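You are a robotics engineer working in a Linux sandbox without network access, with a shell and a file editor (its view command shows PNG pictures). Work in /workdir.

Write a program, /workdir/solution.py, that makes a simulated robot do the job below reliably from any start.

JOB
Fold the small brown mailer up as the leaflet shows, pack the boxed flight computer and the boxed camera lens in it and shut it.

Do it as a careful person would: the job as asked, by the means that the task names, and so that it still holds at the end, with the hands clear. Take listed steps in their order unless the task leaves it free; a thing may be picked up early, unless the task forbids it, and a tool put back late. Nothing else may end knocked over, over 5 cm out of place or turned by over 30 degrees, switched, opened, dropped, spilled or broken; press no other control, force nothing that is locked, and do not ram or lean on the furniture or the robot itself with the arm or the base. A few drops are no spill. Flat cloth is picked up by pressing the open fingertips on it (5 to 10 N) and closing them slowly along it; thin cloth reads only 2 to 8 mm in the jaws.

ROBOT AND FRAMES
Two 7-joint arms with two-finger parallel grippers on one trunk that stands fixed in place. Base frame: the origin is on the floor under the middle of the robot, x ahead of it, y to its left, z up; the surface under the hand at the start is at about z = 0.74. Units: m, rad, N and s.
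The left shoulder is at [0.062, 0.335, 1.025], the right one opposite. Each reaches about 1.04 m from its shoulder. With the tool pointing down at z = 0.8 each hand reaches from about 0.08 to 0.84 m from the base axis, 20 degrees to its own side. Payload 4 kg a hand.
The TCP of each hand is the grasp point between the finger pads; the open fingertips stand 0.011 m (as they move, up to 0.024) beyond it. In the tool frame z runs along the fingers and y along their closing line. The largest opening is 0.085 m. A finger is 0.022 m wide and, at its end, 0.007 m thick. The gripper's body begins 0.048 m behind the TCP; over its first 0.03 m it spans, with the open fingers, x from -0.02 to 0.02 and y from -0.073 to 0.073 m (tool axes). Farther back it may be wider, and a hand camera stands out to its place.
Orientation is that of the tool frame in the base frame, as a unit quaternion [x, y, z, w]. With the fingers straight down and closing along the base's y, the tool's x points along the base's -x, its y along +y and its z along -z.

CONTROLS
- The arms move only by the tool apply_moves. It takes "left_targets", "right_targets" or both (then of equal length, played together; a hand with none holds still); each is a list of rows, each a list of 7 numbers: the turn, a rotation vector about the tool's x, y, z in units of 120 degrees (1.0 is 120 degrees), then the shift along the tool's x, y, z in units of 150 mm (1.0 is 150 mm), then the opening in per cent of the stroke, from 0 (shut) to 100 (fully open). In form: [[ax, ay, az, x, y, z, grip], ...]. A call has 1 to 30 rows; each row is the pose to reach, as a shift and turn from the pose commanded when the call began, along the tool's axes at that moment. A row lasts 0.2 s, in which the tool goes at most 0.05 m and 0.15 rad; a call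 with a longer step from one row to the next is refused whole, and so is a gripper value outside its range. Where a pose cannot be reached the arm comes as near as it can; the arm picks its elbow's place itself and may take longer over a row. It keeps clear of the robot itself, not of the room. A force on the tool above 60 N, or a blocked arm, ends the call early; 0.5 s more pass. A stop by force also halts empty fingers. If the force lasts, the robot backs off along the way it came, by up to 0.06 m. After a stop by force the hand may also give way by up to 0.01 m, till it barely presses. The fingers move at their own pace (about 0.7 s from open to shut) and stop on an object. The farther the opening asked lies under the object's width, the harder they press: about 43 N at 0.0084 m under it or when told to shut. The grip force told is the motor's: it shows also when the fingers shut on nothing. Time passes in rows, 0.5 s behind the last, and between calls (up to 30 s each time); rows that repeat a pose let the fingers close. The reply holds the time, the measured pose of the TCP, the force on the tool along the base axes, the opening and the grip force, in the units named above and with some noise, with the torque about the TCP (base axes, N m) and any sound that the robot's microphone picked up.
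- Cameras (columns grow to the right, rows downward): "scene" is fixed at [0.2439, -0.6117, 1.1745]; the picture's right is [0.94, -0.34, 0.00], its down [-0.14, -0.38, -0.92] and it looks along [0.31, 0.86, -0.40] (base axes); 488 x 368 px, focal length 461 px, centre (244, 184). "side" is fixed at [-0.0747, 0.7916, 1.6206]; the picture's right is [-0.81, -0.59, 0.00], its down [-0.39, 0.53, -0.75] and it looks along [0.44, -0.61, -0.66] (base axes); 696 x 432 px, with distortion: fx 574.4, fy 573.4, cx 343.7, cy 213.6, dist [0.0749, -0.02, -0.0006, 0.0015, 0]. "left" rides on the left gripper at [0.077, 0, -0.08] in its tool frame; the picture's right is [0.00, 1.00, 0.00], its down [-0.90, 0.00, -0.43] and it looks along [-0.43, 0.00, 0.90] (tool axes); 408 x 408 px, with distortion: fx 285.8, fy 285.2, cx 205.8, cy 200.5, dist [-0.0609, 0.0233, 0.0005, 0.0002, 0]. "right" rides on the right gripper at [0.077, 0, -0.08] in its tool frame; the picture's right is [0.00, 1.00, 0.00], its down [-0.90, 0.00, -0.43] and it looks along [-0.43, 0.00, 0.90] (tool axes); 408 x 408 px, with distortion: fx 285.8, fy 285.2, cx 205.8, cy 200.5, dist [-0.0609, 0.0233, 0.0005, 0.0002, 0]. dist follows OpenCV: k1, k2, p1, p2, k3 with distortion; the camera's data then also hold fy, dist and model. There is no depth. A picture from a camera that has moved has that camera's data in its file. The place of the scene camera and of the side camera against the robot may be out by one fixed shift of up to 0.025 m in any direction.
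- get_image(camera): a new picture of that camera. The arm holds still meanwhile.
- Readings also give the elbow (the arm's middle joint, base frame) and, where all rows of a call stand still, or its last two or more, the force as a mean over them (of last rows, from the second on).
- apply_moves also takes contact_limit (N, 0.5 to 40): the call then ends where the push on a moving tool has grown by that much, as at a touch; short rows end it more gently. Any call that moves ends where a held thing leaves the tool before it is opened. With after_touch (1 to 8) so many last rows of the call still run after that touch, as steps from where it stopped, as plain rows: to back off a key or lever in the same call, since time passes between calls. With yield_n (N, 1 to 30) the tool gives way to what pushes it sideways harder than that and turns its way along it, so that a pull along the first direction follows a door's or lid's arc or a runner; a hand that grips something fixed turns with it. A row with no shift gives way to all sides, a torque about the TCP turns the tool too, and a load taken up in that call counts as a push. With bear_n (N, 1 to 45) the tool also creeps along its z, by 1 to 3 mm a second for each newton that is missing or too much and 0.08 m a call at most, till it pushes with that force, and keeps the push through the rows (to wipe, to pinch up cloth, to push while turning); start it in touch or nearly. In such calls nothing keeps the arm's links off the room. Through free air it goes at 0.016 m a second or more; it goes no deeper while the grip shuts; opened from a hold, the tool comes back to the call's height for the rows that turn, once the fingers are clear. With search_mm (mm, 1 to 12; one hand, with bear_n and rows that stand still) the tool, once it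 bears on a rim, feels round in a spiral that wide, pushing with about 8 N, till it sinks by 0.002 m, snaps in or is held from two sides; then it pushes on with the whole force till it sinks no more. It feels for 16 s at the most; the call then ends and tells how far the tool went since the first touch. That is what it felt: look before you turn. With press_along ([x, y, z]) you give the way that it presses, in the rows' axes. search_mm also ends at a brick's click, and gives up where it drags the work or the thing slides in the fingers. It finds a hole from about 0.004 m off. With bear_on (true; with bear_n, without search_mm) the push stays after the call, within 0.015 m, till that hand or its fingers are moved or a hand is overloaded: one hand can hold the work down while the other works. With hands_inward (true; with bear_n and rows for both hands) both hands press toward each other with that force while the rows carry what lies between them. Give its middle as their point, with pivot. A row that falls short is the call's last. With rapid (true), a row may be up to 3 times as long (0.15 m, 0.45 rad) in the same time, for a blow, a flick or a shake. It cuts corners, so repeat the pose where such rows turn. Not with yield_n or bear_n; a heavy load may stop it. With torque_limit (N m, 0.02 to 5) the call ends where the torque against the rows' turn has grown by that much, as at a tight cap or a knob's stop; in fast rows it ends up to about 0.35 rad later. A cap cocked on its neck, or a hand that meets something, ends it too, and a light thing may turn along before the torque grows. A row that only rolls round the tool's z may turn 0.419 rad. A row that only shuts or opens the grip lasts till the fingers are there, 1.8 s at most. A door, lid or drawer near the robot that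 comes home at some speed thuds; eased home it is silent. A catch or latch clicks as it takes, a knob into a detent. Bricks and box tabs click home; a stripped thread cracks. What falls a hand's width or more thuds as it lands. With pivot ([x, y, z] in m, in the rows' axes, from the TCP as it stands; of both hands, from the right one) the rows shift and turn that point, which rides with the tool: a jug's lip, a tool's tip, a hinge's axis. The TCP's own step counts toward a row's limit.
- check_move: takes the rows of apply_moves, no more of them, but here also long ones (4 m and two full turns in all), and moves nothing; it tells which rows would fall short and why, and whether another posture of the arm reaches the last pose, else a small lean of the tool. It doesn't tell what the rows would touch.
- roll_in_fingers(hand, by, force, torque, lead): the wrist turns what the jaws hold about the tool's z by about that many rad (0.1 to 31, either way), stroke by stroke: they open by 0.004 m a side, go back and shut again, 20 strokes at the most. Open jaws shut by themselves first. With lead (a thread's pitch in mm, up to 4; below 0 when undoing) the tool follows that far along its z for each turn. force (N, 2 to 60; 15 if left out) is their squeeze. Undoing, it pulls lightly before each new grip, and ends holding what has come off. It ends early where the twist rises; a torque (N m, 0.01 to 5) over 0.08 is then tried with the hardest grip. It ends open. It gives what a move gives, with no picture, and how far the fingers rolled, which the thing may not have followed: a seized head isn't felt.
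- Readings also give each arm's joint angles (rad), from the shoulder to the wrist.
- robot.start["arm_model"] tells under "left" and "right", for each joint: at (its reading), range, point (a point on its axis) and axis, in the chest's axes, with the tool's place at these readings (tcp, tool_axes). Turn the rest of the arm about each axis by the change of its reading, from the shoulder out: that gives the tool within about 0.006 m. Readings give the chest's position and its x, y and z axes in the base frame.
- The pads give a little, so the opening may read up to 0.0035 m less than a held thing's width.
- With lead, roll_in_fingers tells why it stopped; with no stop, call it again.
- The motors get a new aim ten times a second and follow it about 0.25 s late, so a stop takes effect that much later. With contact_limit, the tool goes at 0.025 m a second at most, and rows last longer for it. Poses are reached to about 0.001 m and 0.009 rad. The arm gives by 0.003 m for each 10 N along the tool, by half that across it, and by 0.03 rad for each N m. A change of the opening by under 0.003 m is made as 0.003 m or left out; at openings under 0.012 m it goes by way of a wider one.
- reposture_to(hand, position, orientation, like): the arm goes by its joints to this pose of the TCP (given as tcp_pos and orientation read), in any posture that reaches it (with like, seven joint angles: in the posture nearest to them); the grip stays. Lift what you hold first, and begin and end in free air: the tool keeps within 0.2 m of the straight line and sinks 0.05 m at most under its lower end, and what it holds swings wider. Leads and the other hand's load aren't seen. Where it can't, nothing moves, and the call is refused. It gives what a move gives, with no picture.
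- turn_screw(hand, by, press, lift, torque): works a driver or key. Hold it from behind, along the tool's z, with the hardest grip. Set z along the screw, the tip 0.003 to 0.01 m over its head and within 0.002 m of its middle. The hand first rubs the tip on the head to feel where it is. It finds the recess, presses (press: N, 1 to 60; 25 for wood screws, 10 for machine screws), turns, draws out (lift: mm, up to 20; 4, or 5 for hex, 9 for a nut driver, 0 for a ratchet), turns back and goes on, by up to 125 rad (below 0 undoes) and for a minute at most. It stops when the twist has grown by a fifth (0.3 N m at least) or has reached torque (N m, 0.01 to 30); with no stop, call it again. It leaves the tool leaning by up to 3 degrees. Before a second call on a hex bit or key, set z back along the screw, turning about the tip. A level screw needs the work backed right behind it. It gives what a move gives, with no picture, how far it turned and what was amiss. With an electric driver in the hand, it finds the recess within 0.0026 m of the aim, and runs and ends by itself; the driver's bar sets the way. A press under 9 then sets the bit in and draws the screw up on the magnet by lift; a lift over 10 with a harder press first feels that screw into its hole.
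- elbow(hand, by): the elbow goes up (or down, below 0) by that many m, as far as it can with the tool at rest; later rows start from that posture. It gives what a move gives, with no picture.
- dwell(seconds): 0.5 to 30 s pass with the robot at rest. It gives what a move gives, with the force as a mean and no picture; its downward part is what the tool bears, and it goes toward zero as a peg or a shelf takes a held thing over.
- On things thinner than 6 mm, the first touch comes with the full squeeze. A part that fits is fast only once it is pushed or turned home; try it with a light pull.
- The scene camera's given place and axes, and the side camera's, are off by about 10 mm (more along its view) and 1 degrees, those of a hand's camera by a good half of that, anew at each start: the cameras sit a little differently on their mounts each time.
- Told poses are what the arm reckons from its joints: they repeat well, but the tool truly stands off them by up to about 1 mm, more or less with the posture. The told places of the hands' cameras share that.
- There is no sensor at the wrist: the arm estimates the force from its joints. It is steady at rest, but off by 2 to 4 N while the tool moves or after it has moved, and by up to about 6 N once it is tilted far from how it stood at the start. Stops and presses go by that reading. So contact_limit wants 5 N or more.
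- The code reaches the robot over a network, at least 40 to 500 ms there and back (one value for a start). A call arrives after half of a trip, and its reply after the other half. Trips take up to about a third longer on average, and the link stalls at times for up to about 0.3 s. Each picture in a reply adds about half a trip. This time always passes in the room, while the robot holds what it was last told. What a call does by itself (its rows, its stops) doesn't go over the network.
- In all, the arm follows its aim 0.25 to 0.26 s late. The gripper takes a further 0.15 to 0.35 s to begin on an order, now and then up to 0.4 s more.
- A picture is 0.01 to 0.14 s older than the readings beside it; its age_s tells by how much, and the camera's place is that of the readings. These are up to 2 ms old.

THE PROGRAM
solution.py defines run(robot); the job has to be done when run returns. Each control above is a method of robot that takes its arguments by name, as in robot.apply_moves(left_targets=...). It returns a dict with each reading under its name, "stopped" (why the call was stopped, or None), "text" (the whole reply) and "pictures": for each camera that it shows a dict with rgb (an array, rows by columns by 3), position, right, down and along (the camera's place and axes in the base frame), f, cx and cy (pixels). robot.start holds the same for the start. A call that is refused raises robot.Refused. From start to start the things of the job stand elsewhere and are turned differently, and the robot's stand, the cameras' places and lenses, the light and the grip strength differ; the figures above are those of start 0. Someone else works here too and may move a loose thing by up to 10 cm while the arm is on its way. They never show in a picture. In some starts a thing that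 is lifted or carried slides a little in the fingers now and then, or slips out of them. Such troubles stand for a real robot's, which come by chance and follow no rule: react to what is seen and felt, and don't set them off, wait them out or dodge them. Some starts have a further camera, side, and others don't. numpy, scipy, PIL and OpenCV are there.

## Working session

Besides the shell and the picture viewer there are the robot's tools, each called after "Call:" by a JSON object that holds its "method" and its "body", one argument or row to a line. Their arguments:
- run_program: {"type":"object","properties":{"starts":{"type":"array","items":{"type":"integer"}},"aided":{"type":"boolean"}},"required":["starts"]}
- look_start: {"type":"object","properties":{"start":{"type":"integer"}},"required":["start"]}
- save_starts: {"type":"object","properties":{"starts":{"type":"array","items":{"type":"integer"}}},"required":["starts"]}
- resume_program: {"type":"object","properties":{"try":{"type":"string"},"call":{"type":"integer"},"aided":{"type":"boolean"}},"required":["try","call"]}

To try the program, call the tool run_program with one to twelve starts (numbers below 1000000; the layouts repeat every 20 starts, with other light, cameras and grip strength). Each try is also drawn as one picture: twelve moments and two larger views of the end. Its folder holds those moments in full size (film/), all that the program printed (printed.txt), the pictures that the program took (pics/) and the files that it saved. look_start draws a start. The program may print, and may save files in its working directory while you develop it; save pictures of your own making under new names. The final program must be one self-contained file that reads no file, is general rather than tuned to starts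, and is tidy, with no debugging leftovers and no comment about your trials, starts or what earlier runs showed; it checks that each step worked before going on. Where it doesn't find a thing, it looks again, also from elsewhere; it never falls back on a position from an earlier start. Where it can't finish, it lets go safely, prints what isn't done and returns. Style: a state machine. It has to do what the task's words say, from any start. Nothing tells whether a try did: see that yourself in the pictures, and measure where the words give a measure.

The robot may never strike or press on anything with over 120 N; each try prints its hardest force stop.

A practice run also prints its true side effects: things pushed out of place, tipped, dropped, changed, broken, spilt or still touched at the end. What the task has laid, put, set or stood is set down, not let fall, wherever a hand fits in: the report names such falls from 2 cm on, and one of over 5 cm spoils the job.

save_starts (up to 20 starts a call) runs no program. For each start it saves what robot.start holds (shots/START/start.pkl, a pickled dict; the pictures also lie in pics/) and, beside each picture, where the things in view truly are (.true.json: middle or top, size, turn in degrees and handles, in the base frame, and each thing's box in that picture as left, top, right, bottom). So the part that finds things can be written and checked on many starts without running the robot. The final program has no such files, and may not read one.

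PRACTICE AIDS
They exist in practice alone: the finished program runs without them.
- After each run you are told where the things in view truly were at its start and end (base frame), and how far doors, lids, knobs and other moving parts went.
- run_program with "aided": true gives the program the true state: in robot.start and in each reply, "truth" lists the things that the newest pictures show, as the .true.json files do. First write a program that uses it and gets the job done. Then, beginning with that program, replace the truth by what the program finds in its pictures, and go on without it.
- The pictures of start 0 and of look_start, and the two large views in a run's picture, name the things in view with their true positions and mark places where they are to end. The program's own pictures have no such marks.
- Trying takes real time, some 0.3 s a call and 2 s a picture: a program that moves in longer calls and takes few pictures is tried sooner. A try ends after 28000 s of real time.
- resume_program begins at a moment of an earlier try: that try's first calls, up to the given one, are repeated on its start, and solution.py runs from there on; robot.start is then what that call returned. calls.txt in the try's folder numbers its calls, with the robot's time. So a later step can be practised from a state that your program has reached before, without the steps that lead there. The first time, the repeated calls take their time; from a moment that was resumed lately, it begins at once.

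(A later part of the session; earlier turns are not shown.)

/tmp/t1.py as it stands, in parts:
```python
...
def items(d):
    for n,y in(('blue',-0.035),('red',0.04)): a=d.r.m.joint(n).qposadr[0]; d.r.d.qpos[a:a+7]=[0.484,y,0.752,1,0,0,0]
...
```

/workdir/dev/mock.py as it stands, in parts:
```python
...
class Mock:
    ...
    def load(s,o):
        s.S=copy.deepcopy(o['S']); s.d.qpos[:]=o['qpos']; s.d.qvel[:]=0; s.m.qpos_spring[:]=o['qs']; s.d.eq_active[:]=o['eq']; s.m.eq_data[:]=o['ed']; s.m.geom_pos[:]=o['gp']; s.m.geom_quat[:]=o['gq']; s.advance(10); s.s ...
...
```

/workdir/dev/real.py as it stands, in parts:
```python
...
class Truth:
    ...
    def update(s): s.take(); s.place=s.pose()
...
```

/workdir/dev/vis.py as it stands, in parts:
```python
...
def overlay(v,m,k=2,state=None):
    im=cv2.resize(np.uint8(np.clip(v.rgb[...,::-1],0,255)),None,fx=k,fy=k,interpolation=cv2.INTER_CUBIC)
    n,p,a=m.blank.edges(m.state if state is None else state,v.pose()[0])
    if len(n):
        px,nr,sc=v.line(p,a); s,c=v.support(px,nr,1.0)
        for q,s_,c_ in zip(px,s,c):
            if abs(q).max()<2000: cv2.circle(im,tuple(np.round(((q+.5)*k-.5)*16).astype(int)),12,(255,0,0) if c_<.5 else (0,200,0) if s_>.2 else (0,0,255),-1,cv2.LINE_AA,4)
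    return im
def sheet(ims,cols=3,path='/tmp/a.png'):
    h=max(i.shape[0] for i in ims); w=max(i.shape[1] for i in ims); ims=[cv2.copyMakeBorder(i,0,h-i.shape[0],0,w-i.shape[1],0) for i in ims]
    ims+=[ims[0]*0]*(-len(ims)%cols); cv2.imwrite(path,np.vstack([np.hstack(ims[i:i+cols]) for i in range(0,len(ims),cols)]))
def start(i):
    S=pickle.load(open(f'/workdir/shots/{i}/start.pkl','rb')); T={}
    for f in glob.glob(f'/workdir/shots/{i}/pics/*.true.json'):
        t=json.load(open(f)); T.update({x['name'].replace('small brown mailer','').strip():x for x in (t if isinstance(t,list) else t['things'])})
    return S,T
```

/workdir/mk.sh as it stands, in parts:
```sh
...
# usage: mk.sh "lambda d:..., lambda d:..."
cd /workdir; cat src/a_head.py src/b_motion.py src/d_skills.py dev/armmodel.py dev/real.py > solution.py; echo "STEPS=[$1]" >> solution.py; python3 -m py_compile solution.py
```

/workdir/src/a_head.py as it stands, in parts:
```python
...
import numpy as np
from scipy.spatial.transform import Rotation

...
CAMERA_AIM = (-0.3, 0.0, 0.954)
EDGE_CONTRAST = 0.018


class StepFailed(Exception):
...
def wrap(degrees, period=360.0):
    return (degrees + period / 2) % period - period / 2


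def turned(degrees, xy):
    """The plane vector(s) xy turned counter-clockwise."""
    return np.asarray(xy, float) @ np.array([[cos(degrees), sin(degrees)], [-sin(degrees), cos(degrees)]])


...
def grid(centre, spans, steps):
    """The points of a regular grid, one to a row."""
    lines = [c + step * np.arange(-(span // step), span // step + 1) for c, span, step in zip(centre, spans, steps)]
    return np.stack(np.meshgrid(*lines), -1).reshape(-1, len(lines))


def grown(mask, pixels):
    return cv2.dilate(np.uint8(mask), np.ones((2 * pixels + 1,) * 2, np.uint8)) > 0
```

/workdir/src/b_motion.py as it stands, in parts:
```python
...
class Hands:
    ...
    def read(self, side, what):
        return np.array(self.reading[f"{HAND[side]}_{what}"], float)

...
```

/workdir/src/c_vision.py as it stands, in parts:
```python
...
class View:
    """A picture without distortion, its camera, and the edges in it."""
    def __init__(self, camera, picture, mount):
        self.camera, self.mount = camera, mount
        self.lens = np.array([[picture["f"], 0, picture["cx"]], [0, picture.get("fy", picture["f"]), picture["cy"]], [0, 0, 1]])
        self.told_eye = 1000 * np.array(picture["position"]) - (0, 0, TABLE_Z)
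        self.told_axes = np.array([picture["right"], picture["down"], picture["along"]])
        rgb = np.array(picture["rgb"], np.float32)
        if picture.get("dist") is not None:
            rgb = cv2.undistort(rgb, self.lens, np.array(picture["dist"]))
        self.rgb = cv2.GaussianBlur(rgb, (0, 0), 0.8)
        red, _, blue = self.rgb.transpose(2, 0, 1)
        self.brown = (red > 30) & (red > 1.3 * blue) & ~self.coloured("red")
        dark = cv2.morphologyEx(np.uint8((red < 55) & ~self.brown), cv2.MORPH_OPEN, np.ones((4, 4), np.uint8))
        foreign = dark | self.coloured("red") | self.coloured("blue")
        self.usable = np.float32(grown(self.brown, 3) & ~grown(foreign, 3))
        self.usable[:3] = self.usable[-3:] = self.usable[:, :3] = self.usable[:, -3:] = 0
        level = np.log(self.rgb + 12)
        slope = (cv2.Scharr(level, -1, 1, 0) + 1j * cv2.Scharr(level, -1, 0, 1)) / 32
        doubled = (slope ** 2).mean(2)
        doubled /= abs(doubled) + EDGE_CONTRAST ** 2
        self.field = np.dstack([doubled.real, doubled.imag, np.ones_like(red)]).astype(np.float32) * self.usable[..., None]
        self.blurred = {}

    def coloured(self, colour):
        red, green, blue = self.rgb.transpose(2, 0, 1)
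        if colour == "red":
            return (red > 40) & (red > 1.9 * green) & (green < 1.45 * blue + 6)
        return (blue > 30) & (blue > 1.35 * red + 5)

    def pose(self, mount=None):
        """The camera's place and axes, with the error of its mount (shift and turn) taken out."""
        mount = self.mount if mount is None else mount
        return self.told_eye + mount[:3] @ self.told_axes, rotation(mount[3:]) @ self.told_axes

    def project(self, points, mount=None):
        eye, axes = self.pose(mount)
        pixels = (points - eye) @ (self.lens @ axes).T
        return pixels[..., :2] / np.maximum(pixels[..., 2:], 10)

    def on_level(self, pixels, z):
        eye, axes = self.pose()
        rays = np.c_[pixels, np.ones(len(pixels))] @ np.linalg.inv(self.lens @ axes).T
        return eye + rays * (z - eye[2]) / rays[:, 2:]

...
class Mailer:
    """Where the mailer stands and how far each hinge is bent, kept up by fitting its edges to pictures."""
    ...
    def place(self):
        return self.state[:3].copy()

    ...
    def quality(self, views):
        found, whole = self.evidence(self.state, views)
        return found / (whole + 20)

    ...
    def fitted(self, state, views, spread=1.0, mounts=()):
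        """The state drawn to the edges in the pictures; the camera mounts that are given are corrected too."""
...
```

View /tmp/a.png

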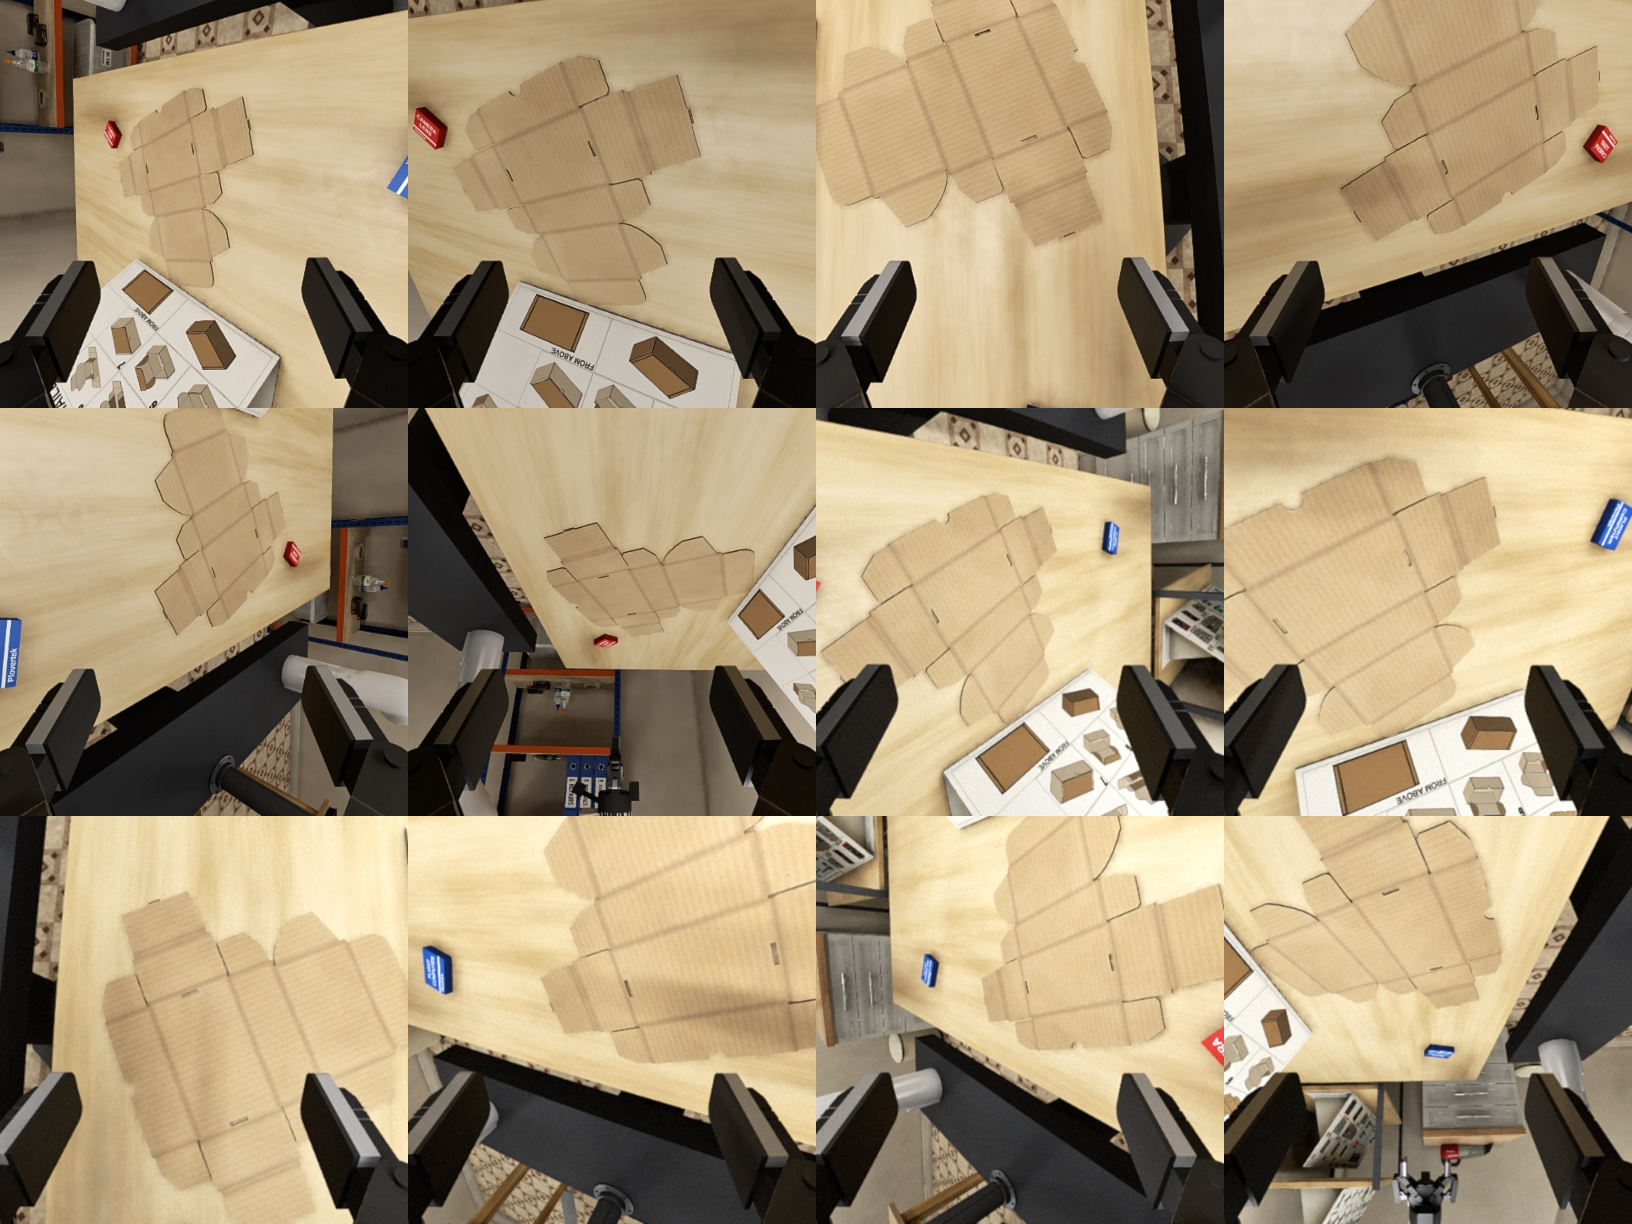

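```bash
cd /workdir; cat >> dev/vis.py <<'E'
def tdict(tr): return {x['name'].replace('small brown mailer','').strip():x for x in tr or []}
def tpose(T):
    t=T['']; c=np.array(t['centre'])*1000; yaw=t['yaw']+90
    for a,b,o in (('left inner wall','right inner wall',-90),('left outer wall','right outer wall',-90)):
        if a in T and b in T and (abs(T[a]['now'])+abs(T[b]['now'])<2 or 'outer' in a): d=np.array(T[a]['pivot'])-T[b]['pivot']; yaw=np.degrees(np.arctan2(d[1],d[0]))+o; break
    return np.array([c[0],c[1],wrap(yaw)])
E
cat > /tmp/v2.py <<'E'
exec(open('/workdir/dev/vis.py').read())
np.set_printoptions(precision=2)
for i in (3,7,9,12,14,18):
    D=pickle.load(open(f'/workdir/runs/041_start{i}/views.pkl','rb')); T={}
    for d in D: T.update(tdict(d[3]))
    tr=tpose(T); print(i,tr)
    for use in (('start','p180','n180','n90','n0','p0','p90'),('p180','n90','p0'),('p180','n180','n0','p0'),('n180','n90','n0','p0')):
        t0=time.time(); M={c:np.zeros(6) for c in('left','right')}
        V={(c,t):View(c,p,M[c]) for c,t,p,_ in D if c!='scene'}
        U=[v for (c,t),v in V.items() if t in use]
        m=Mailer(); m.state[:3]=tr+(4,-4,1)
        for sp in (2,1): m.state=m.fitted(m.state,U,sp,list(M.values()))
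        t1=time.time()-t0
        E={k:m.fitted(m.state,[v])[:3]-tr for k,v in V.items()}
        P=[m.fitted(m.state,[V['left',t],V['right',t]])[:3]-tr for t in('p180','p0','p90')]
        print('  ',len(U),m.place-tr,'rms1',np.sqrt((np.array(list(E.values()))**2).mean(0)),'max1',abs(np.array(list(E.values()))).max(0),'pair',abs(np.array(P)).max(0),'q',min(round(m.quality([v]),2) for v in U),M['left'],f'{t1:.1f}s')
E
python3 /tmp/v2.py
```

```text
3 [370.    0.  -16.2]
   14 [-0.8  -0.27 -0.13] rms1 [1.01 2.24 0.21] max1 [1.79 4.07 0.47] pair [1.27 0.98 0.2 ] q 0.45 [ 5.08  0.08  0.01  0.47 -0.37 -0.55] 1.3s
   6 [-1.35 -0.69 -0.14] rms1 [1.29 2.37 0.33] max1 [2.61 3.94 0.54] pair [1.81 1.26 0.17] q 0.45 [ 6.24  0.4  -0.39  0.38 -0.26 -0.64] 0.9s
   8 [-0.82 -0.56 -0.1 ] rms1 [0.96 2.28 0.16] max1 [1.71 3.94 0.38] pair [1.3  1.15 0.13] q 0.51 [ 6.34  0.69  1.43  0.37 -0.26 -0.44] 0.9s
   8 [-1.07 -0.31 -0.08] rms1 [1.09 2.33 0.17] max1 [1.78 4.96 0.35] pair [1.42 1.23 0.09] q 0.45 [ 5.51  1.11  0.24  0.3  -0.4  -0.41] 0.9s
7 [370.    44.    -1.49]
   14 [-0.43 -2.48  0.33] rms1 [1.9  2.79 0.55] max1 [6.43 5.34 1.19] pair [0.59 3.   0.51] q 0.39 [-4.2  -0.84  9.46  0.28 -0.04 -0.24] 1.3s
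   6 [-0.57 -2.88  0.39] rms1 [2.52 2.71 0.78] max1 [6.27 5.36 1.82] pair [0.71 3.18 0.5 ] q 0.46 [-2.56  0.32 10.74  0.19  0.14 -0.23] 0.7s
   8 [-0.49 -2.07  0.21] rms1 [1.18 3.06 0.5 ] max1 [3.22 4.72 1.44] pair [0.83 3.6  0.51] q 0.49 [-0.7  -1.7  11.9   0.28  0.08 -0.14] 0.9s
   8 [-0.48 -2.12  0.12] rms1 [1.79 2.73 0.51] max1 [6.01 5.12 1.11] pair [0.64 3.5  0.41] q 0.47 [-3.5  -0.49  9.49  0.19  0.06 -0.34] 0.9s
9 [439.   -80.   111.73]
   14 [ 0.06  0.82 -0.05] rms1 [0.6  1.81 0.18] max1 [1.28 3.73 0.3 ] pair [1.7  1.08 0.31] q 0.44 [ 3.31 -1.66  2.93 -0.07 -0.29 -0.18] 1.2s
   6 [-0.09  0.19 -0.01] rms1 [1.21 1.95 0.16] max1 [2.02 4.46 0.32] pair [2.49 1.62 0.12] q 0.46 [ 3.07 -4.03  3.13 -0.01 -0.35 -0.24] 0.9s
   8 [0.24 1.16 0.03] rms1 [0.89 1.9  0.14] max1 [1.74 3.08 0.29] pair [1.16 2.26 0.31] q 0.49 [ 3.27 -0.36  3.22 -0.24 -0.37 -0.08] 1.0s
   8 [0.04 1.14 0.08] rms1 [0.9  2.04 0.13] max1 [1.91 3.71 0.35] pair [1.43 1.41 0.22] q 0.42 [ 2.17  0.01  2.85 -0.32 -0.56 -0.09] 0.9s
12 [ 435.   -102.     21.32]
   14 [-0.15  0.71  0.  ] rms1 [0.77 1.77 0.21] max1 [1.6  3.49 0.37] pair [0.84 1.3  0.22] q 0.46 [ 2.42 -2.48 -1.54  0.82 -0.25 -1.06] 1.0s
   6 [-0.13  0.68  0.08] rms1 [0.81 1.92 0.26] max1 [1.64 3.49 0.54] pair [0.49 1.8  0.03] q 0.46 [ 1.89 -3.06 -1.76  0.79 -0.36 -0.87] 0.7s
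   8 [0.54 0.88 0.27] rms1 [0.98 1.95 0.33] max1 [1.77 3.84 0.65] pair [0.69 2.18 0.24] q 0.45 [ 3.08 -1.57 -1.12  0.7  -0.26 -0.81] 0.8s
   8 [0.14 0.76 0.37] rms1 [0.79 1.91 0.34] max1 [1.77 4.39 0.61] pair [0.43 0.97 0.36] q 0.48 [ 2.31 -3.13 -1.43  0.89 -0.4  -0.74] 0.9s
14 [499.   -55.    59.61]
   14 [-1.38  0.82  0.01] rms1 [1.45 1.6  0.25] max1 [2.69 2.7  0.5 ] pair [2.05 1.16 0.12] q 0.41 [-1.39  0.3  -0.6  -0.24 -0.56 -0.64] 1.4s
   6 [-1.08  1.4   0.32] rms1 [1.89 1.77 0.41] max1 [3.02 3.22 0.77] pair [2.55 1.81 0.32] q 0.47 [-2.12 -1.29 -0.87 -0.12 -0.65 -0.52] 1.2s
   8 [-0.84  1.33  0.32] rms1 [1.38 1.81 0.44] max1 [2.24 3.39 0.83] pair [1.4  2.22 0.43] q 0.41 [-0.56  0.37 -0.75 -0.28 -0.53 -0.41] 0.9s
   8 [-0.92  1.1   0.53] rms1 [1.31 2.1  0.53] max1 [2.29 4.65 0.86] pair [1.58 2.58 0.56] q 0.43 [-2.54 -1.48 -2.04 -0.07 -0.86 -0.29] 1.1s
18 [412.    50.   111.56]
   14 [ 0.79 -1.23  0.19] rms1 [0.63 2.08 0.17] max1 [1.23 4.6  0.33] pair [1.27 1.72 0.37] q 0.47 [-0.94  1.23  6.33  0.45  0.4  -0.45] 1.4s
   6 [ 1.09 -0.59  0.11] rms1 [1.11 2.3  0.17] max1 [2.42 5.53 0.43] pair [1.48 1.5  0.17] q 0.45 [-1.43  2.82  7.19  0.18  0.34 -0.59] 1.1s
   8 [ 0.9  -1.24  0.05] rms1 [0.87 2.08 0.14] max1 [1.53 4.36 0.42] pair [1.23 1.39 0.16] q 0.48 [-0.5   2.69  7.57  0.2   0.47 -0.6 ] 1.1s
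   8 [ 0.64 -1.43 -0.21] rms1 [1.07 2.25 0.28] max1 [2.05 4.99 0.53] pair [1.89 1.29 0.12] q 0.47 [-2.8   2.62  6.58  0.17  0.07 -0.84] 1.0s
```

```bash
cd /workdir; cat > /tmp/v3.py <<'E'
exec(open('/workdir/dev/vis.py').read())
np.set_printoptions(precision=2)
ims=[]
for i in (3,7,12,18):
    D=pickle.load(open(f'/workdir/runs/041_start{i}/views.pkl','rb')); T={}
    for d in D: T.update(tdict(d[3]))
    tr=tpose(T); print(i,tr)
    M={c:np.zeros(6) for c in('left','right')}
    V={(c,t):View(c,p,M[c]) for c,t,p,_ in D if c!='scene'}
    U=list(V.values())
    m=Mailer(); m.state[:3]=tr+(4,-4,1)
    for sp in (2,1): m.state=m.fitted(m.state,U,sp,list(M.values()))
    for c in M: print(c,[ (t,(m.fitted(m.state,[v])[:2]-tr[:2]).round(1).tolist()) for (cc,t),v in V.items() if cc==c])
    if i==7: ims=[overlay(V[k],m,2) for k in(('left','p180'),('right','p180'),('left','n0'),('right','n90'))]
sheet(ims,2)
E
python3 /tmp/v3.py
```

```text
3 [370.    0.  -16.2]
left [('start', [-0.3, 3.2]), ('p180', [-0.4, 1.7]), ('n180', [-1.0, 0.4]), ('n90', [-1.0, 0.4]), ('n0', [-0.6, 1.0]), ('p0', [-1.1, 2.4]), ('p90', [-1.2, 0.3])]
right [('start', [-0.9, -1.4]), ('p180', [-0.7, -3.9]), ('n180', [-1.1, -1.5]), ('n90', [-0.9, -2.3]), ('n0', [-0.8, -2.0]), ('p0', [-1.8, -4.1]), ('p90', [-1.3, -2.0])]
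7 [370.    44.    -1.49]
left [('start', [0.3, 1.0]), ('p180', [-0.0, -5.3]), ('n180', [-0.3, -2.6]), ('n90', [-0.4, -3.4]), ('n0', [-0.9, 2.5]), ('p0', [-2.4, -0.7]), ('p90', [-6.4, 0.7])]
right [('start', [0.4, -3.4]), ('p180', [-0.1, -3.0]), ('n180', [-0.8, -1.6]), ('n90', [-0.7, -3.1]), ('n0', [-0.2, -2.2]), ('p0', [-0.9, -3.4]), ('p90', [-0.1, -2.3])]
12 [ 435.   -102.     21.32]
left [('start', [-1.0, 3.5]), ('p180', [0.8, 3.3]), ('n180', [-0.1, 1.0]), ('n90', [-0.6, 1.6]), ('n0', [0.5, 1.7]), ('p0', [-0.1, 2.6]), ('p90', [0.5, 2.1])]
right [('start', [0.7, -1.2]), ('p180', [0.2, -0.7]), ('n180', [-0.3, -0.2]), ('n90', [0.5, -0.3]), ('n0', [0.0, -0.7]), ('p0', [-1.5, -1.0]), ('p90', [-1.6, 0.5])]
18 [412.    50.   111.56]
left [('start', [0.4, 0.7]), ('p180', [0.6, 0.3]), ('n180', [0.6, -1.2]), ('n90', [0.7, -0.7]), ('n0', [0.4, -0.5]), ('p0', [0.1, 1.4]), ('p90', [-0.2, -0.4])]
right [('start', [0.3, -1.4]), ('p180', [1.2, -3.6]), ('n180', [0.0, -1.8]), ('n90', [0.9, -2.0]), ('n0', [0.7, -1.6]), ('p0', [1.0, -4.6]), ('p90', [0.5, -3.1])]
```

View /tmp/a.png

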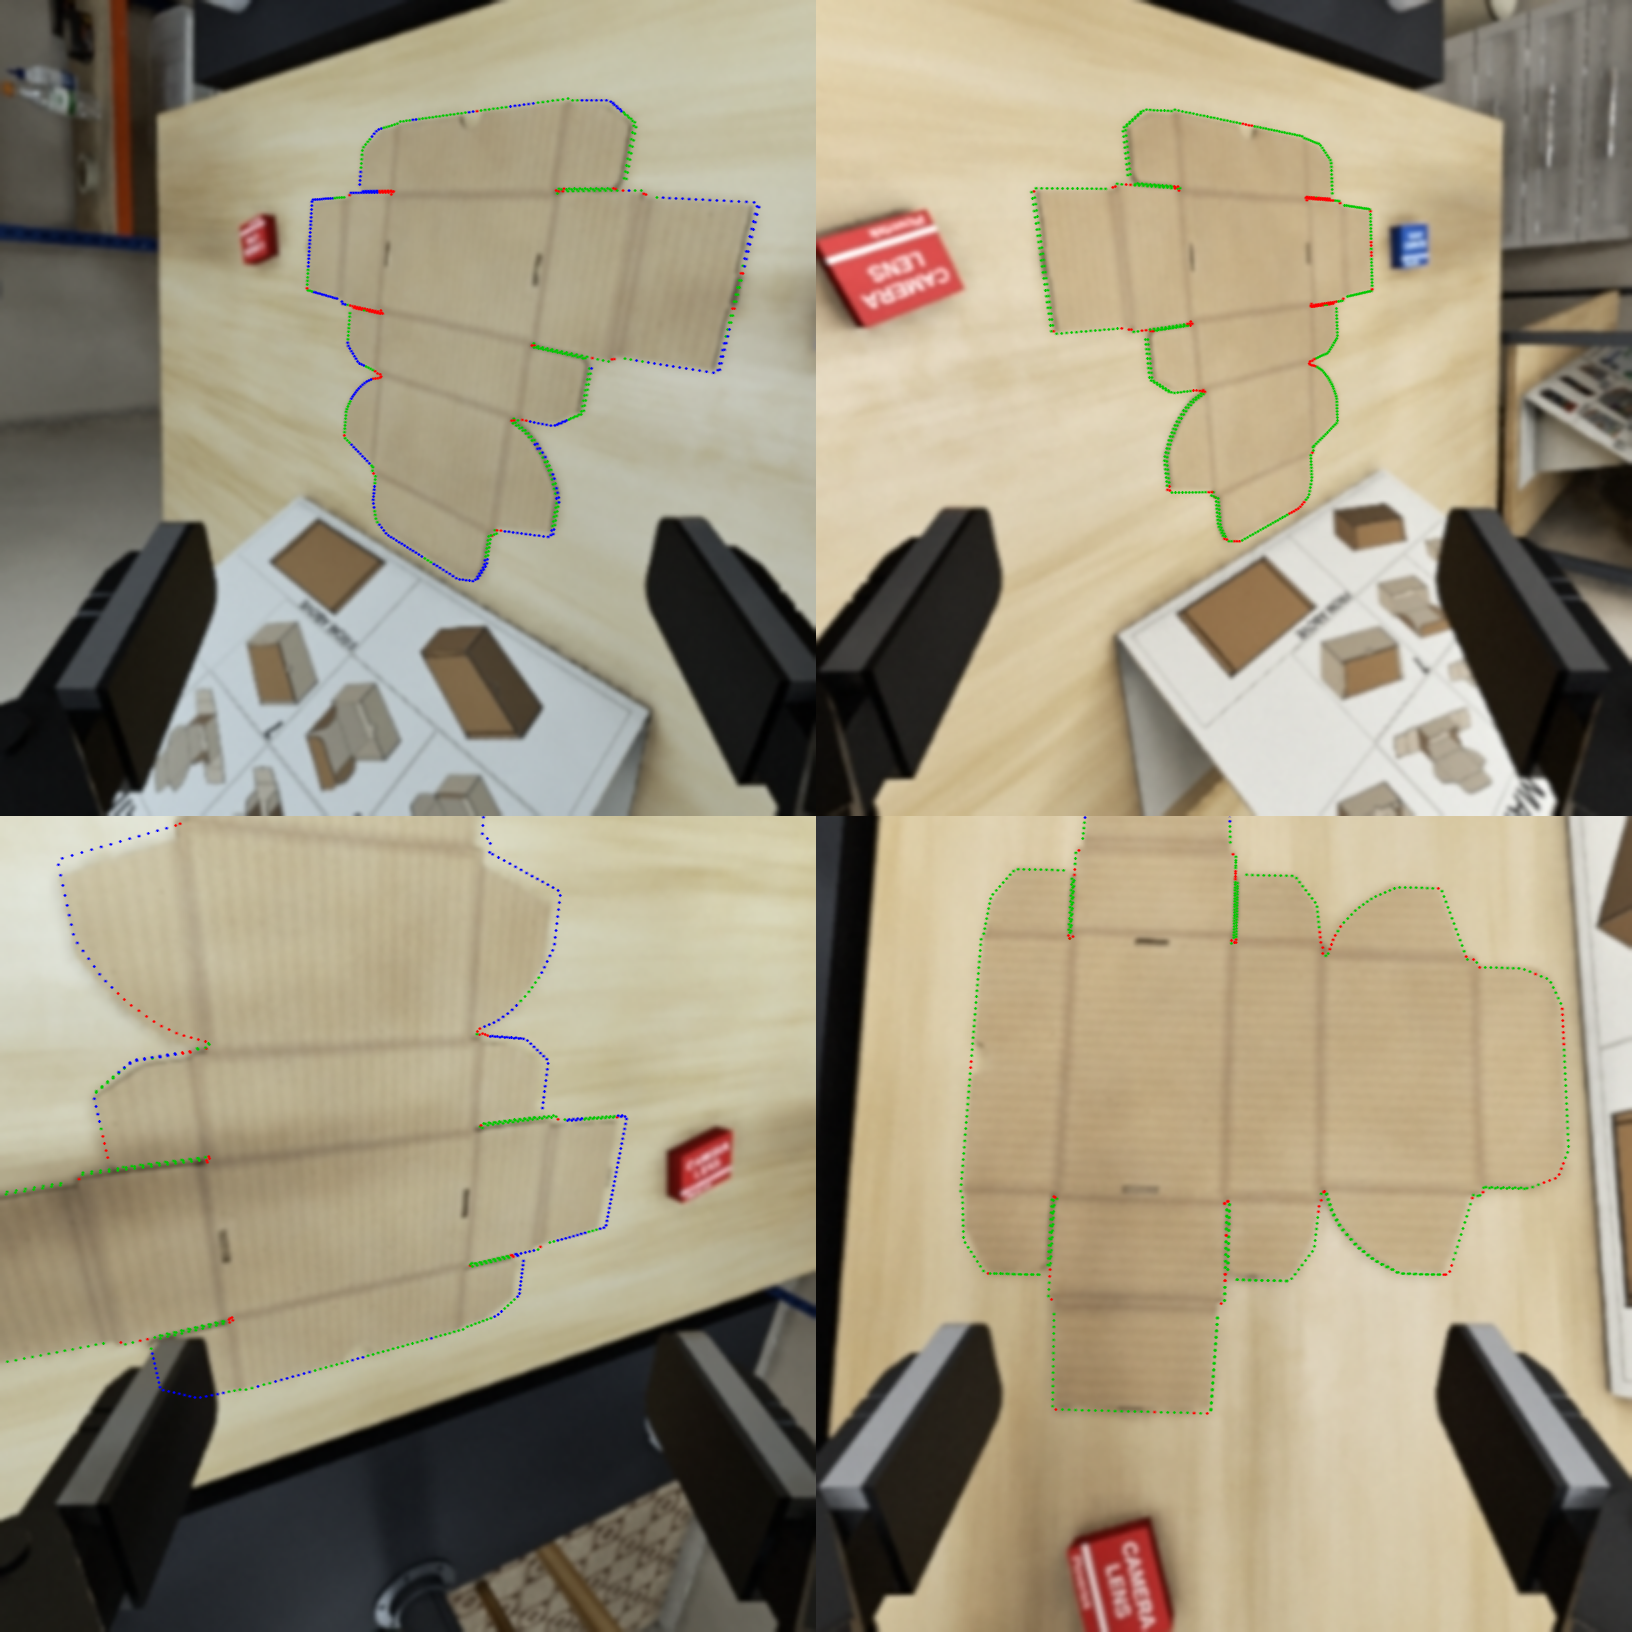

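```bash
cd /workdir; python3 - <<'E'
s=open('src/c_vision.py').read()
s=s.replace('''        self.brown = (red > 30) & (red > 1.3 * blue) & ~self.coloured("red")
''','''        warmth = (red + 5) / (blue + 5)
        self.brown = (red > 30) & (warmth > np.percentile(warmth[red > 60], 70) / 1.25) & ~self.coloured("red")
''')
open('src/c_vision.py','w').write(s)
E
cat > /tmp/v4.py <<'E'
exec(open('/workdir/dev/vis.py').read())
np.set_printoptions(precision=2)
acc=[]; k=3.2
U_,V_=np.meshgrid(np.arange(-125,285,1/k),np.arange(-30,230,1/k))
for i in (3,7,9,12,14,18):
    D=pickle.load(open(f'/workdir/runs/041_start{i}/views.pkl','rb')); T={}
    for d in D: T.update(tdict(d[3]))
    tr=tpose(T)
    if i==3: print(T[''],T['lid'],T['tuck flap'],T['left inner wall'],T['inside'],sep='\n')
    M={c:np.zeros(6) for c in('left','right')}
    V={(c,t):View(c,p,M[c]) for c,t,p,_ in D if c!='scene'}
    U=list(V.values())
    m=Mailer(); m.state[:3]=tr+(4,-4,1)
    for sp in (2,1): m.state=m.fitted(m.state,U,sp,list(M.values()))
    print(i,m.place-tr,[np.mean([m.fitted(m.state,[V[c,t]])[1]-m.place[1] for t in('p180','p0','p90')]).round(2) for c in M])
    for (c,t),v in V.items():
        if t[0]!='n': continue
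        st=m.fitted(m.state,[v])
        for sg in (1,-1):
            P=np.dstack([st[:2]+turned(st[2],np.dstack([U_,sg*V_])),U_*0+3])
            px=np.float32(v.project(P)); im=cv2.remap(np.log(v.rgb[...,1]+12),px,None,cv2.INTER_CUBIC); w=cv2.remap(v.usable,px,None,cv2.INTER_NEAREST)
            g=cv2.GaussianBlur(im*w,(0,0),40)/(cv2.GaussianBlur(w,(0,0),40)+1e-3)
            acc.append(((im-g)*w,w))
A=sum(a for a,w in acc)/(sum(w for a,w in acc)+1e-3)
im=cv2.cvtColor(np.uint8(np.clip(128+A*600,0,255)),cv2.COLOR_GRAY2BGR)
for p in m.blank.points: cv2.circle(im,(int((p[0]+125)*k*16),int((p[1]+30)*k*16)),18,(0,0,255),-1,cv2.LINE_AA,4)
cv2.imwrite('/tmp/a.png',im)
E
python3 /tmp/v4.py
```

```text
{'name': 'small brown mailer', 'centre': [0.37, 0.0, 0.741], 'size': [0.176, 0.103, 0.003], 'yaw': -106.0, 'tilt': 0, 'foot_top_z': [0.74, 0.743]}
{'name': 'small brown mailer lid', 'centre': [0.524, -0.045, 0.741], 'moves': 'turns', 'axis': [-0.28, -0.96, 0.0], 'pivot': [0.476, -0.031, 0.741], 'now': -0.0, 'shut_open': [90.0, 0.0]}
{'name': 'small brown mailer tuck flap', 'centre': [0.597, -0.067, 0.741], 'handles': [[0.614, -0.072, 0.741]], 'moves': 'turns', 'axis': [-0.28, -0.96, 0.0], 'pivot': [0.572, -0.059, 0.741], 'now': -0.0, 'shut_open': [90.0, 0.0]}
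{'name': 'small brown mailer left inner wall', 'centre': [0.421, 0.175, 0.741], 'handles': [[0.427, 0.196, 0.741]], 'moves': 'turns', 'axis': [0.96, -0.28, 0.0], 'pivot': [0.413, 0.148, 0.741], 'now': -0.0, 'shut_open': [90.0, 0.0]}
{'name': 'small brown mailer inside', 'top': [0.374, -0.001, 0.743], 'size': [0.132, 0.076], 'yaw': -106.0}
3 [-0.87 -0.55 -0.11] [np.float64(1.98), np.float64(-2.99)]
7 [-0.98 -1.13  0.38] [np.float64(1.86), np.float64(-1.89)]
9 [-0.04  0.84 -0.09] [np.float64(1.87), np.float64(-1.72)]
12 [-0.21  0.63 -0.01] [np.float64(1.99), np.float64(-1.16)]
14 [-1.39  0.82  0.01] [np.float64(1.61), np.float64(-1.7)]
18 [ 0.71 -1.08  0.1 ] [np.float64(1.65), np.float64(-2.72)]
```

View /tmp/a.png

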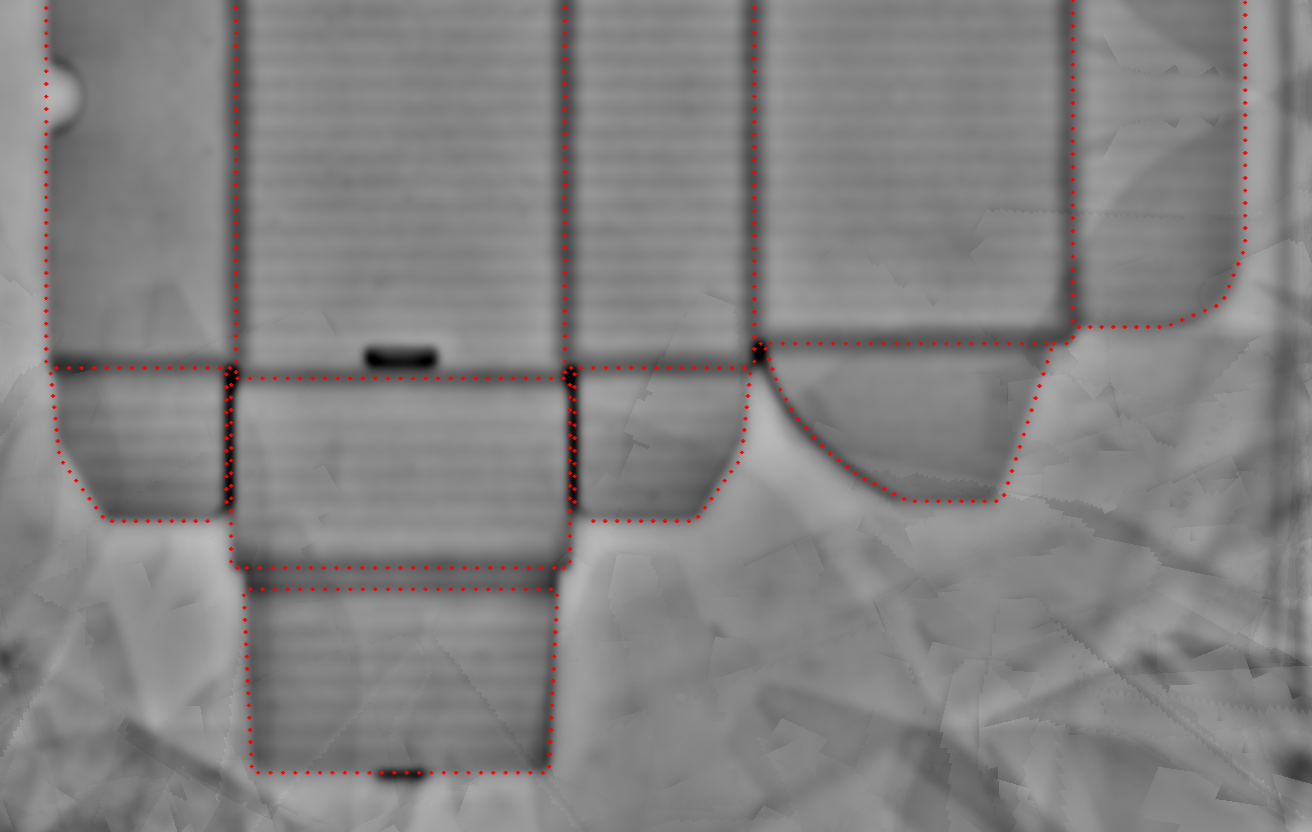

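```bash
cd /workdir; cat > /tmp/v5.py <<'E'
exec(open('/workdir/dev/vis.py').read())
np.set_printoptions(precision=2)
for dz in (0,1.5,2.5):
  TABLE_Z=740-dz; R=[]
  for i in (3,7,9,12,14,18):
    D=pickle.load(open(f'/workdir/runs/041_start{i}/views.pkl','rb')); T={}
    for d in D: T.update(tdict(d[3]))
    tr=tpose(T)
    M={c:np.zeros(6) for c in('left','right')}
    V={(c,t):View(c,p,M[c]) for c,t,p,_ in D if c!='scene'}
    U=[v for (c,t),v in V.items() if t in('p180','n180','n0','p0')]
    m=Mailer(); m.state[:3]=tr+(4,-4,1)
    for sp in (2,1): m.state=m.fitted(m.state,U,sp,list(M.values()))
    E=np.array([m.fitted(m.state,[v])[:3]-m.place for k,v in V.items()])
    print(dz,i,m.place-tr,[np.mean([m.fitted(m.state,[V[c,t]])[1]-m.place[1] for t in('p180','p0','p90')]).round(2).item() for c in M],np.sqrt((E**2).mean(0)),round(m.quality(list(V.values())),3),M['left'][:3],M['right'][:3])
E
python3 /tmp/v5.py
```

```text
0 3 [-0.84 -0.86 -0.05] [1.91, -2.57] [0.54 2.21 0.13] 0.551 [6.52 0.54 1.65] [-6.41  5.76  0.07]
0 7 [-0.88 -1.22  0.27] [1.68, -1.51] [0.56 1.63 0.13] 0.536 [-3.91  2.18  7.37] [-0.04  4.11  6.56]
0 9 [0.15 1.12 0.02] [1.66, -1.1] [1.06 1.52 0.18] 0.555 [ 3.13 -0.21  3.03] [-1.02 -1.82  6.79]
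0 12 [0.41 0.84 0.24] [1.87, -0.58] [0.93 1.65 0.25] 0.549 [ 3.14 -1.48 -1.09] [ 6.25  2.56 10.73]
0 14 [-0.86  1.33  0.32] [1.65, -1.11] [1.03 1.42 0.29] 0.57 [-0.82  0.21 -0.82] [ 1.79  5.28 -6.58]
0 18 [ 0.74 -1.17 -0.12] [1.59, -2.6] [0.73 1.69 0.18] 0.553 [-0.37  2.44  6.81] [-3.35  2.48 -5.95]
1.5 3 [-0.9  -0.8  -0.22] [0.68, -1.06] [0.41 1.51 0.12] 0.561 [ 6.11 -0.21  2.55] [-6.83  4.18  2.26]
1.5 7 [-1.04 -0.9   0.17] [0.49, -0.41] [0.74 1.15 0.12] 0.546 [-4.58  0.93  7.39] [-0.21  2.99  7.73]
1.5 9 [-0.16  0.88 -0.08] [0.41, 0.04] [0.79 0.92 0.1 ] 0.575 [ 3.88 -1.74  4.31] [-0.63 -2.19  6.39]
1.5 12 [0.18 0.74 0.17] [0.7, 0.23] [0.69 1.09 0.19] 0.563 [ 3.19 -2.31  0.24] [ 6.11  2.24 10.89]
1.5 14 [-0.59  1.26  0.38] [0.75, -0.01] [0.7  0.98 0.15] 0.585 [-0.92 -0.22 -0.08] [ 0.46  5.27 -6.25]
1.5 18 [ 0.49 -1.09 -0.19] [0.36, -1.26] [0.56 0.88 0.11] 0.567 [-0.51  2.26  7.39] [-3.52  0.51 -4.62]
2.5 3 [-0.98 -0.76 -0.27] [-0.19, -0.27] [0.4  1.28 0.12] 0.564 [ 5.77 -0.81  3.12] [-7.34  3.18  3.03]
2.5 7 [-1.1  -0.75  0.09] [-0.27, 0.29] [0.92 1.03 0.12] 0.547 [-4.35  0.26  7.48] [-0.25  2.22  8.26]
2.5 9 [-0.34  0.83 -0.17] [-0.47, 0.69] [0.79 0.85 0.11] 0.576 [ 4.04 -2.74  5.01] [-0.58 -2.55  6.32]
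2.5 12 [0.15 0.65 0.19] [-0.16, 0.83] [0.62 1.07 0.16] 0.564 [ 3.16 -2.9   0.97] [ 5.58  2.01 11.14]
2.5 14 [-0.41  1.27  0.46] [0.03, 0.6] [0.64 0.91 0.18] 0.587 [-0.8  -0.79  0.5 ] [ 0.2   4.95 -5.92]
2.5 18 [ 0.46 -1.08 -0.23] [-0.48, -0.3] [0.47 0.69 0.09] 0.565 [-0.44  1.93  7.5 ] [-3.2  -0.51 -3.9 ]
```

```bash
cd /workdir; python3 - <<'E'
s=open('src/c_vision.py').read()
s=s.replace('''        warmth = (red + 5) / (blue + 5)
        self.brown = (red > 30) & (warmth > np.percentile(warmth[red > 60], 70) / 1.25) & ~self.coloured("red")
''','''        warmth = (red + 5) / (blue + 5)
        warmth /= np.percentile(warmth[red > 60], 70)
        self.brown = (red > 30) & (warmth > 0.8) & ~self.coloured("red")
        self.white = (warmth < 0.8) & (red > 0.7 * np.median(red[self.brown]))
''')
s=s.replace("(0, 0, TABLE_Z)\n        self.told_axes","(0, 0, TABLE_Z - EDGE_SHADOW)\n        self.told_axes")
s=s.rstrip()+'''


class Part:
    """One of the two boxed parts, known by its colour and size."""

    def __init__(self, name, colour, length, width, side):
        self.name, self.colour, self.length, self.width, self.side = name, colour, length, width, side
        self.radius = np.hypot(length, width) / 2
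        self.place = None

    def corners(self, place):
        local = grid((0, 0, 0.5), (1, 1, 1), (1, 1, 1))
        local = local[(local[:, 0] != 0) & (local[:, 1] != 0) & (local[:, 2] > 0)]
        return np.c_[place[:2] + turned(place[2], local[:, :2] * (self.length / 2, self.width / 2)),
                     (local[:, 2] - 0.5) * PART_HEIGHT + EDGE_SHADOW]

    def blobs(self, view):
        """The pixels of each patch of this part's colour."""
        mask = view.coloured(self.colour)
        count, labels = cv2.connectedComponents(np.uint8(grown(mask, 5)))
        patches = [np.argwhere(mask & (labels == label))[:, ::-1] for label in range(1, count)]
        return [patch for patch in patches if len(patch) > 40]

    def sightings(self, view):
        """Places at which the part, lying flat, has the outline of a patch; each with its pixels per mm."""
        directions = np.array([turned(angle, (1, 0)) for angle in range(0, 360, 10)]).T
        for patch in self.blobs(view):
            x, y, _ = view.on_level(patch.mean(0)[None], PART_HEIGHT / 2)[0]
            cut_off = patch.min() < 3 or (patch.max(0) > np.array(view.brown.shape[::-1]) - 4).any()
            if cut_off or not (150 < x < 800 and abs(y) < 650):
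                continue
            extent = (patch @ directions).max(0)
            fit = min((least_squares(lambda place: (view.project(self.corners(place)) @ directions).max(0) - extent, (x, y, yaw),
                                     max_nfev=15) for yaw in (0, 45, 90, 135)), key=lambda fit: fit.cost)
            scale = view.lens[0, 0] / np.linalg.norm(view.pose()[0] - (x, y, 0))
            if np.sqrt(np.mean(fit.fun ** 2)) < 1 + scale:
                yield scale, fit.x, np.sqrt(np.mean(fit.fun ** 2)), fit.fun.mean()

    def find(self, views):
        """Takes the place from the closest view that shows the whole part, and tells whether there is one."""
        seen = [sighting for view in views for sighting in self.sightings(view)]
        if seen:
            self.place = max(seen, key=lambda sighting: sighting[0])[1]
        return bool(seen)


def leaflet_foot(views):
    """The x of the leaflet's lower edge, or None."""
    xs, feet = np.arange(540, 950, 3.0), []
    for view in views:
        points = np.stack(np.meshgrid(np.arange(-120, 121, 8.0), xs, 0)[:3], -1)[:, :, 0][..., [1, 0, 2]]
        share = cv2.remap(np.float32(view.white), np.float32(view.project(points)), None, cv2.INTER_NEAREST).mean(1)
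        feet += list(xs[share > 0.35][:1])
    return float(np.median(feet)) if len(feet) > 1 else None
'''
open('src/c_vision.py','w').write(s)
s=open('src/a_head.py').read()
s=s.replace("EDGE_CONTRAST = 0.018","EDGE_CONTRAST = 0.018\nEDGE_SHADOW = 2.0\nPART_HEIGHT = 17.0").replace("from scipy.spatial","from scipy.optimize import least_squares\nfrom scipy.spatial")
open('src/a_head.py','w').write(s)
E
cat > /tmp/v6.py <<'E'
exec(open('/workdir/dev/vis.py').read())
P=[Part('boxed flight computer','blue',72,52,1),Part('boxed camera lens','red',56,46,-1)]
for i in (3,7,9,12,14,18):
    D=pickle.load(open(f'/workdir/runs/041_start{i}/views.pkl','rb')); T={}
    for d in D: T.update(tdict(d[3]))
    tr=tpose(T)
    M={c:np.zeros(6) for c in('left','right','scene')}
    V={(c,t):View(c,p,M[c]) for c,t,p,_ in D}
    U=[v for (c,t),v in V.items() if t in('p180','n180','n0','p0')]
    m=Mailer(); m.state[:3]=tr+(4,-4,1)
    for sp in (2,1): m.state=m.fitted(m.state,U,sp,list(M.values())[:2])
    print(i,'foot',[leaflet_foot([v,v]) for v in U],T.get('mailer leaflet',{}).get('centre'))
    for p in P:
        t=T[p.name]; t=np.array([t['centre'][0]*1000,t['centre'][1]*1000,t['yaw']]); t0=time.time()
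        print('  ',p.colour,[(k[0][0]+k[1],round(s,1),*(np.r_[(x-t)[:2],wrap((x-t)[2],180)]).round().astype(int).tolist(),round(r,1),round(b,1)) for k,v in V.items() for s,x,r,b in [[float(a) if np.ndim(a)==0 else a for a in z] for z in p.sightings(v)]],f'{time.time()-t0:.1f}s')
for i in range(20):
    S,T=start(i); V=[View(c,S['pictures'][c],np.zeros(6)) for c in('left','right','scene')]
    print(i,[leaflet_foot([v,v]) for v in V],[[len(list(p.sightings(v))) for v in V] for p in P],end=' | ')
E
python3 /tmp/v6.py
```

```text
3 foot [702.0, 702.0, None, None, 702.0, 702.0, None, None] [0.795, 0.05, 0.873]
   blue [('sstart', 0.4, 15, 100, -5, 1.3, 1.0), ('send', 0.4, 14, 95, -5, 0.8, 0.6)] 0.2s
   red [('sstart', 0.7, 1, 30, -1, 0.3, 0.2), ('send', 0.7, 1, 30, -1, 0.4, 0.3)] 0.2s
7 foot [651.0, 651.0, None, 651.0, 654.0, 654.0, None, 651.0] None
   blue [('lstart', 0.8, 0, -2, 0, 1.5, 1.4), ('sstart', 0.7, 44, -53, -2, 1.4, -1.3), ('send', 0.7, 44, -53, -2, 1.4, -1.3)] 0.2s
   red [('sstart', 0.4, 55, -152, 1, 0.2, -0.1), ('send', 0.4, 56, -154, 1, 0.2, 0.1)] 0.2s
9 foot [705.0, 705.0, 552.0, None, 705.0, 705.0, None, None] None
   blue [('sstart', 0.7, 1, -27, -2, 1.2, 1.0), ('send', 0.7, 1, -28, -5, 1.5, 1.3)] 0.2s
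   red [('sstart', 0.4, -2, -39, 3, 1.4, 1.2), ('send', 0.4, -2, -39, 3, 1.3, 1.1)] 0.2s
12 foot [705.0, 708.0, None, None, 705.0, 705.0, None, None] None
   blue [('send', 0.4, 17, 28, 81, 1.4, 0.4)] 0.2s
   red [('sstart', 0.8, 23, 21, -1, 1.1, 1.0), ('send', 0.8, 23, 21, -1, 1.2, 1.0)] 0.2s
14 foot [756.0, 756.0, None, None, 759.0, 756.0, None, None] None
   blue [('sstart', 0.5, 13, -24, -2, 1.4, 1.3)] 0.2s
   red [('sstart', 0.3, 13, -43, -89, 1.0, 0.6), ('send', 0.3, 12, -43, -88, 1.0, 0.6)] 0.2s
18 foot [705.0, 708.0, None, None, 705.0, 705.0, None, None] None
   blue [('sstart', 0.7, 17, -46, 1, 1.1, -1.0), ('send', 0.7, 17, -46, 1, 1.2, -1.0)] 0.2s
   red [('sstart', 0.4, 46, -151, 2, 0.3, 0.0), ('send', 0.4, 46, -151, 2, 0.3, 0.0)] 0.2s
0 [765.0, 747.0, 822.0] [[1, 0, 1], [0, 0, 1]] | 1 [762.0, 765.0, 759.0] [[0, 0, 1], [0, 1, 0]] | 2 [735.0, 753.0, 762.0] [[0, 0, 1], [0, 0, 1]] | 3 [702.0, 690.0, 735.0] [[0, 0, 1], [0, 0, 1]] | 4 [801.0, None, 891.0] [[0, 0, 0], [0, 1, 0]] | 5 [None, 759.0, 840.0] [[1, 0, 1], [0, 0, 1]] | 6 [705.0, 696.0, 714.0] [[0, 0, 0], [0, 0, 1]] | 7 [654.0, 651.0, 762.0] [[1, 0, 1], [0, 0, 1]] | 8 [660.0, None, 666.0] [[0, 0, 0], [0, 0, 1]] | 9 [711.0, 708.0, 714.0] [[1, 0, 1], [0, 1, 1]] | 10 [660.0, 756.0, 675.0] [[0, 0, 1], [0, 0, 1]] | 11 [654.0, 648.0, 675.0] [[0, 0, 1], [0, 0, 1]] | 12 [702.0, 705.0, 741.0] [[0, 0, 0], [0, 0, 1]] | 13 [648.0, 657.0, 654.0] [[1, 0, 0], [0, 0, 0]] | 14 [762.0, 738.0, 786.0] [[0, 0, 1], [0, 0, 1]] | 15 [651.0, 657.0, 636.0] [[0, 0, 0], [0, 0, 0]] | 16 [756.0, 744.0, 804.0] [[0, 0, 1], [0, 0, 1]] | 17 [705.0, 711.0, 696.0] [[0, 0, 0], [0, 1, 1]] | 18 [705.0, 705.0, 774.0] [[1, 0, 1], [0, 0, 1]] | 19 [654.0, None, 696.0] [[0, 0, 1], [0, 1, 1]] | 
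```

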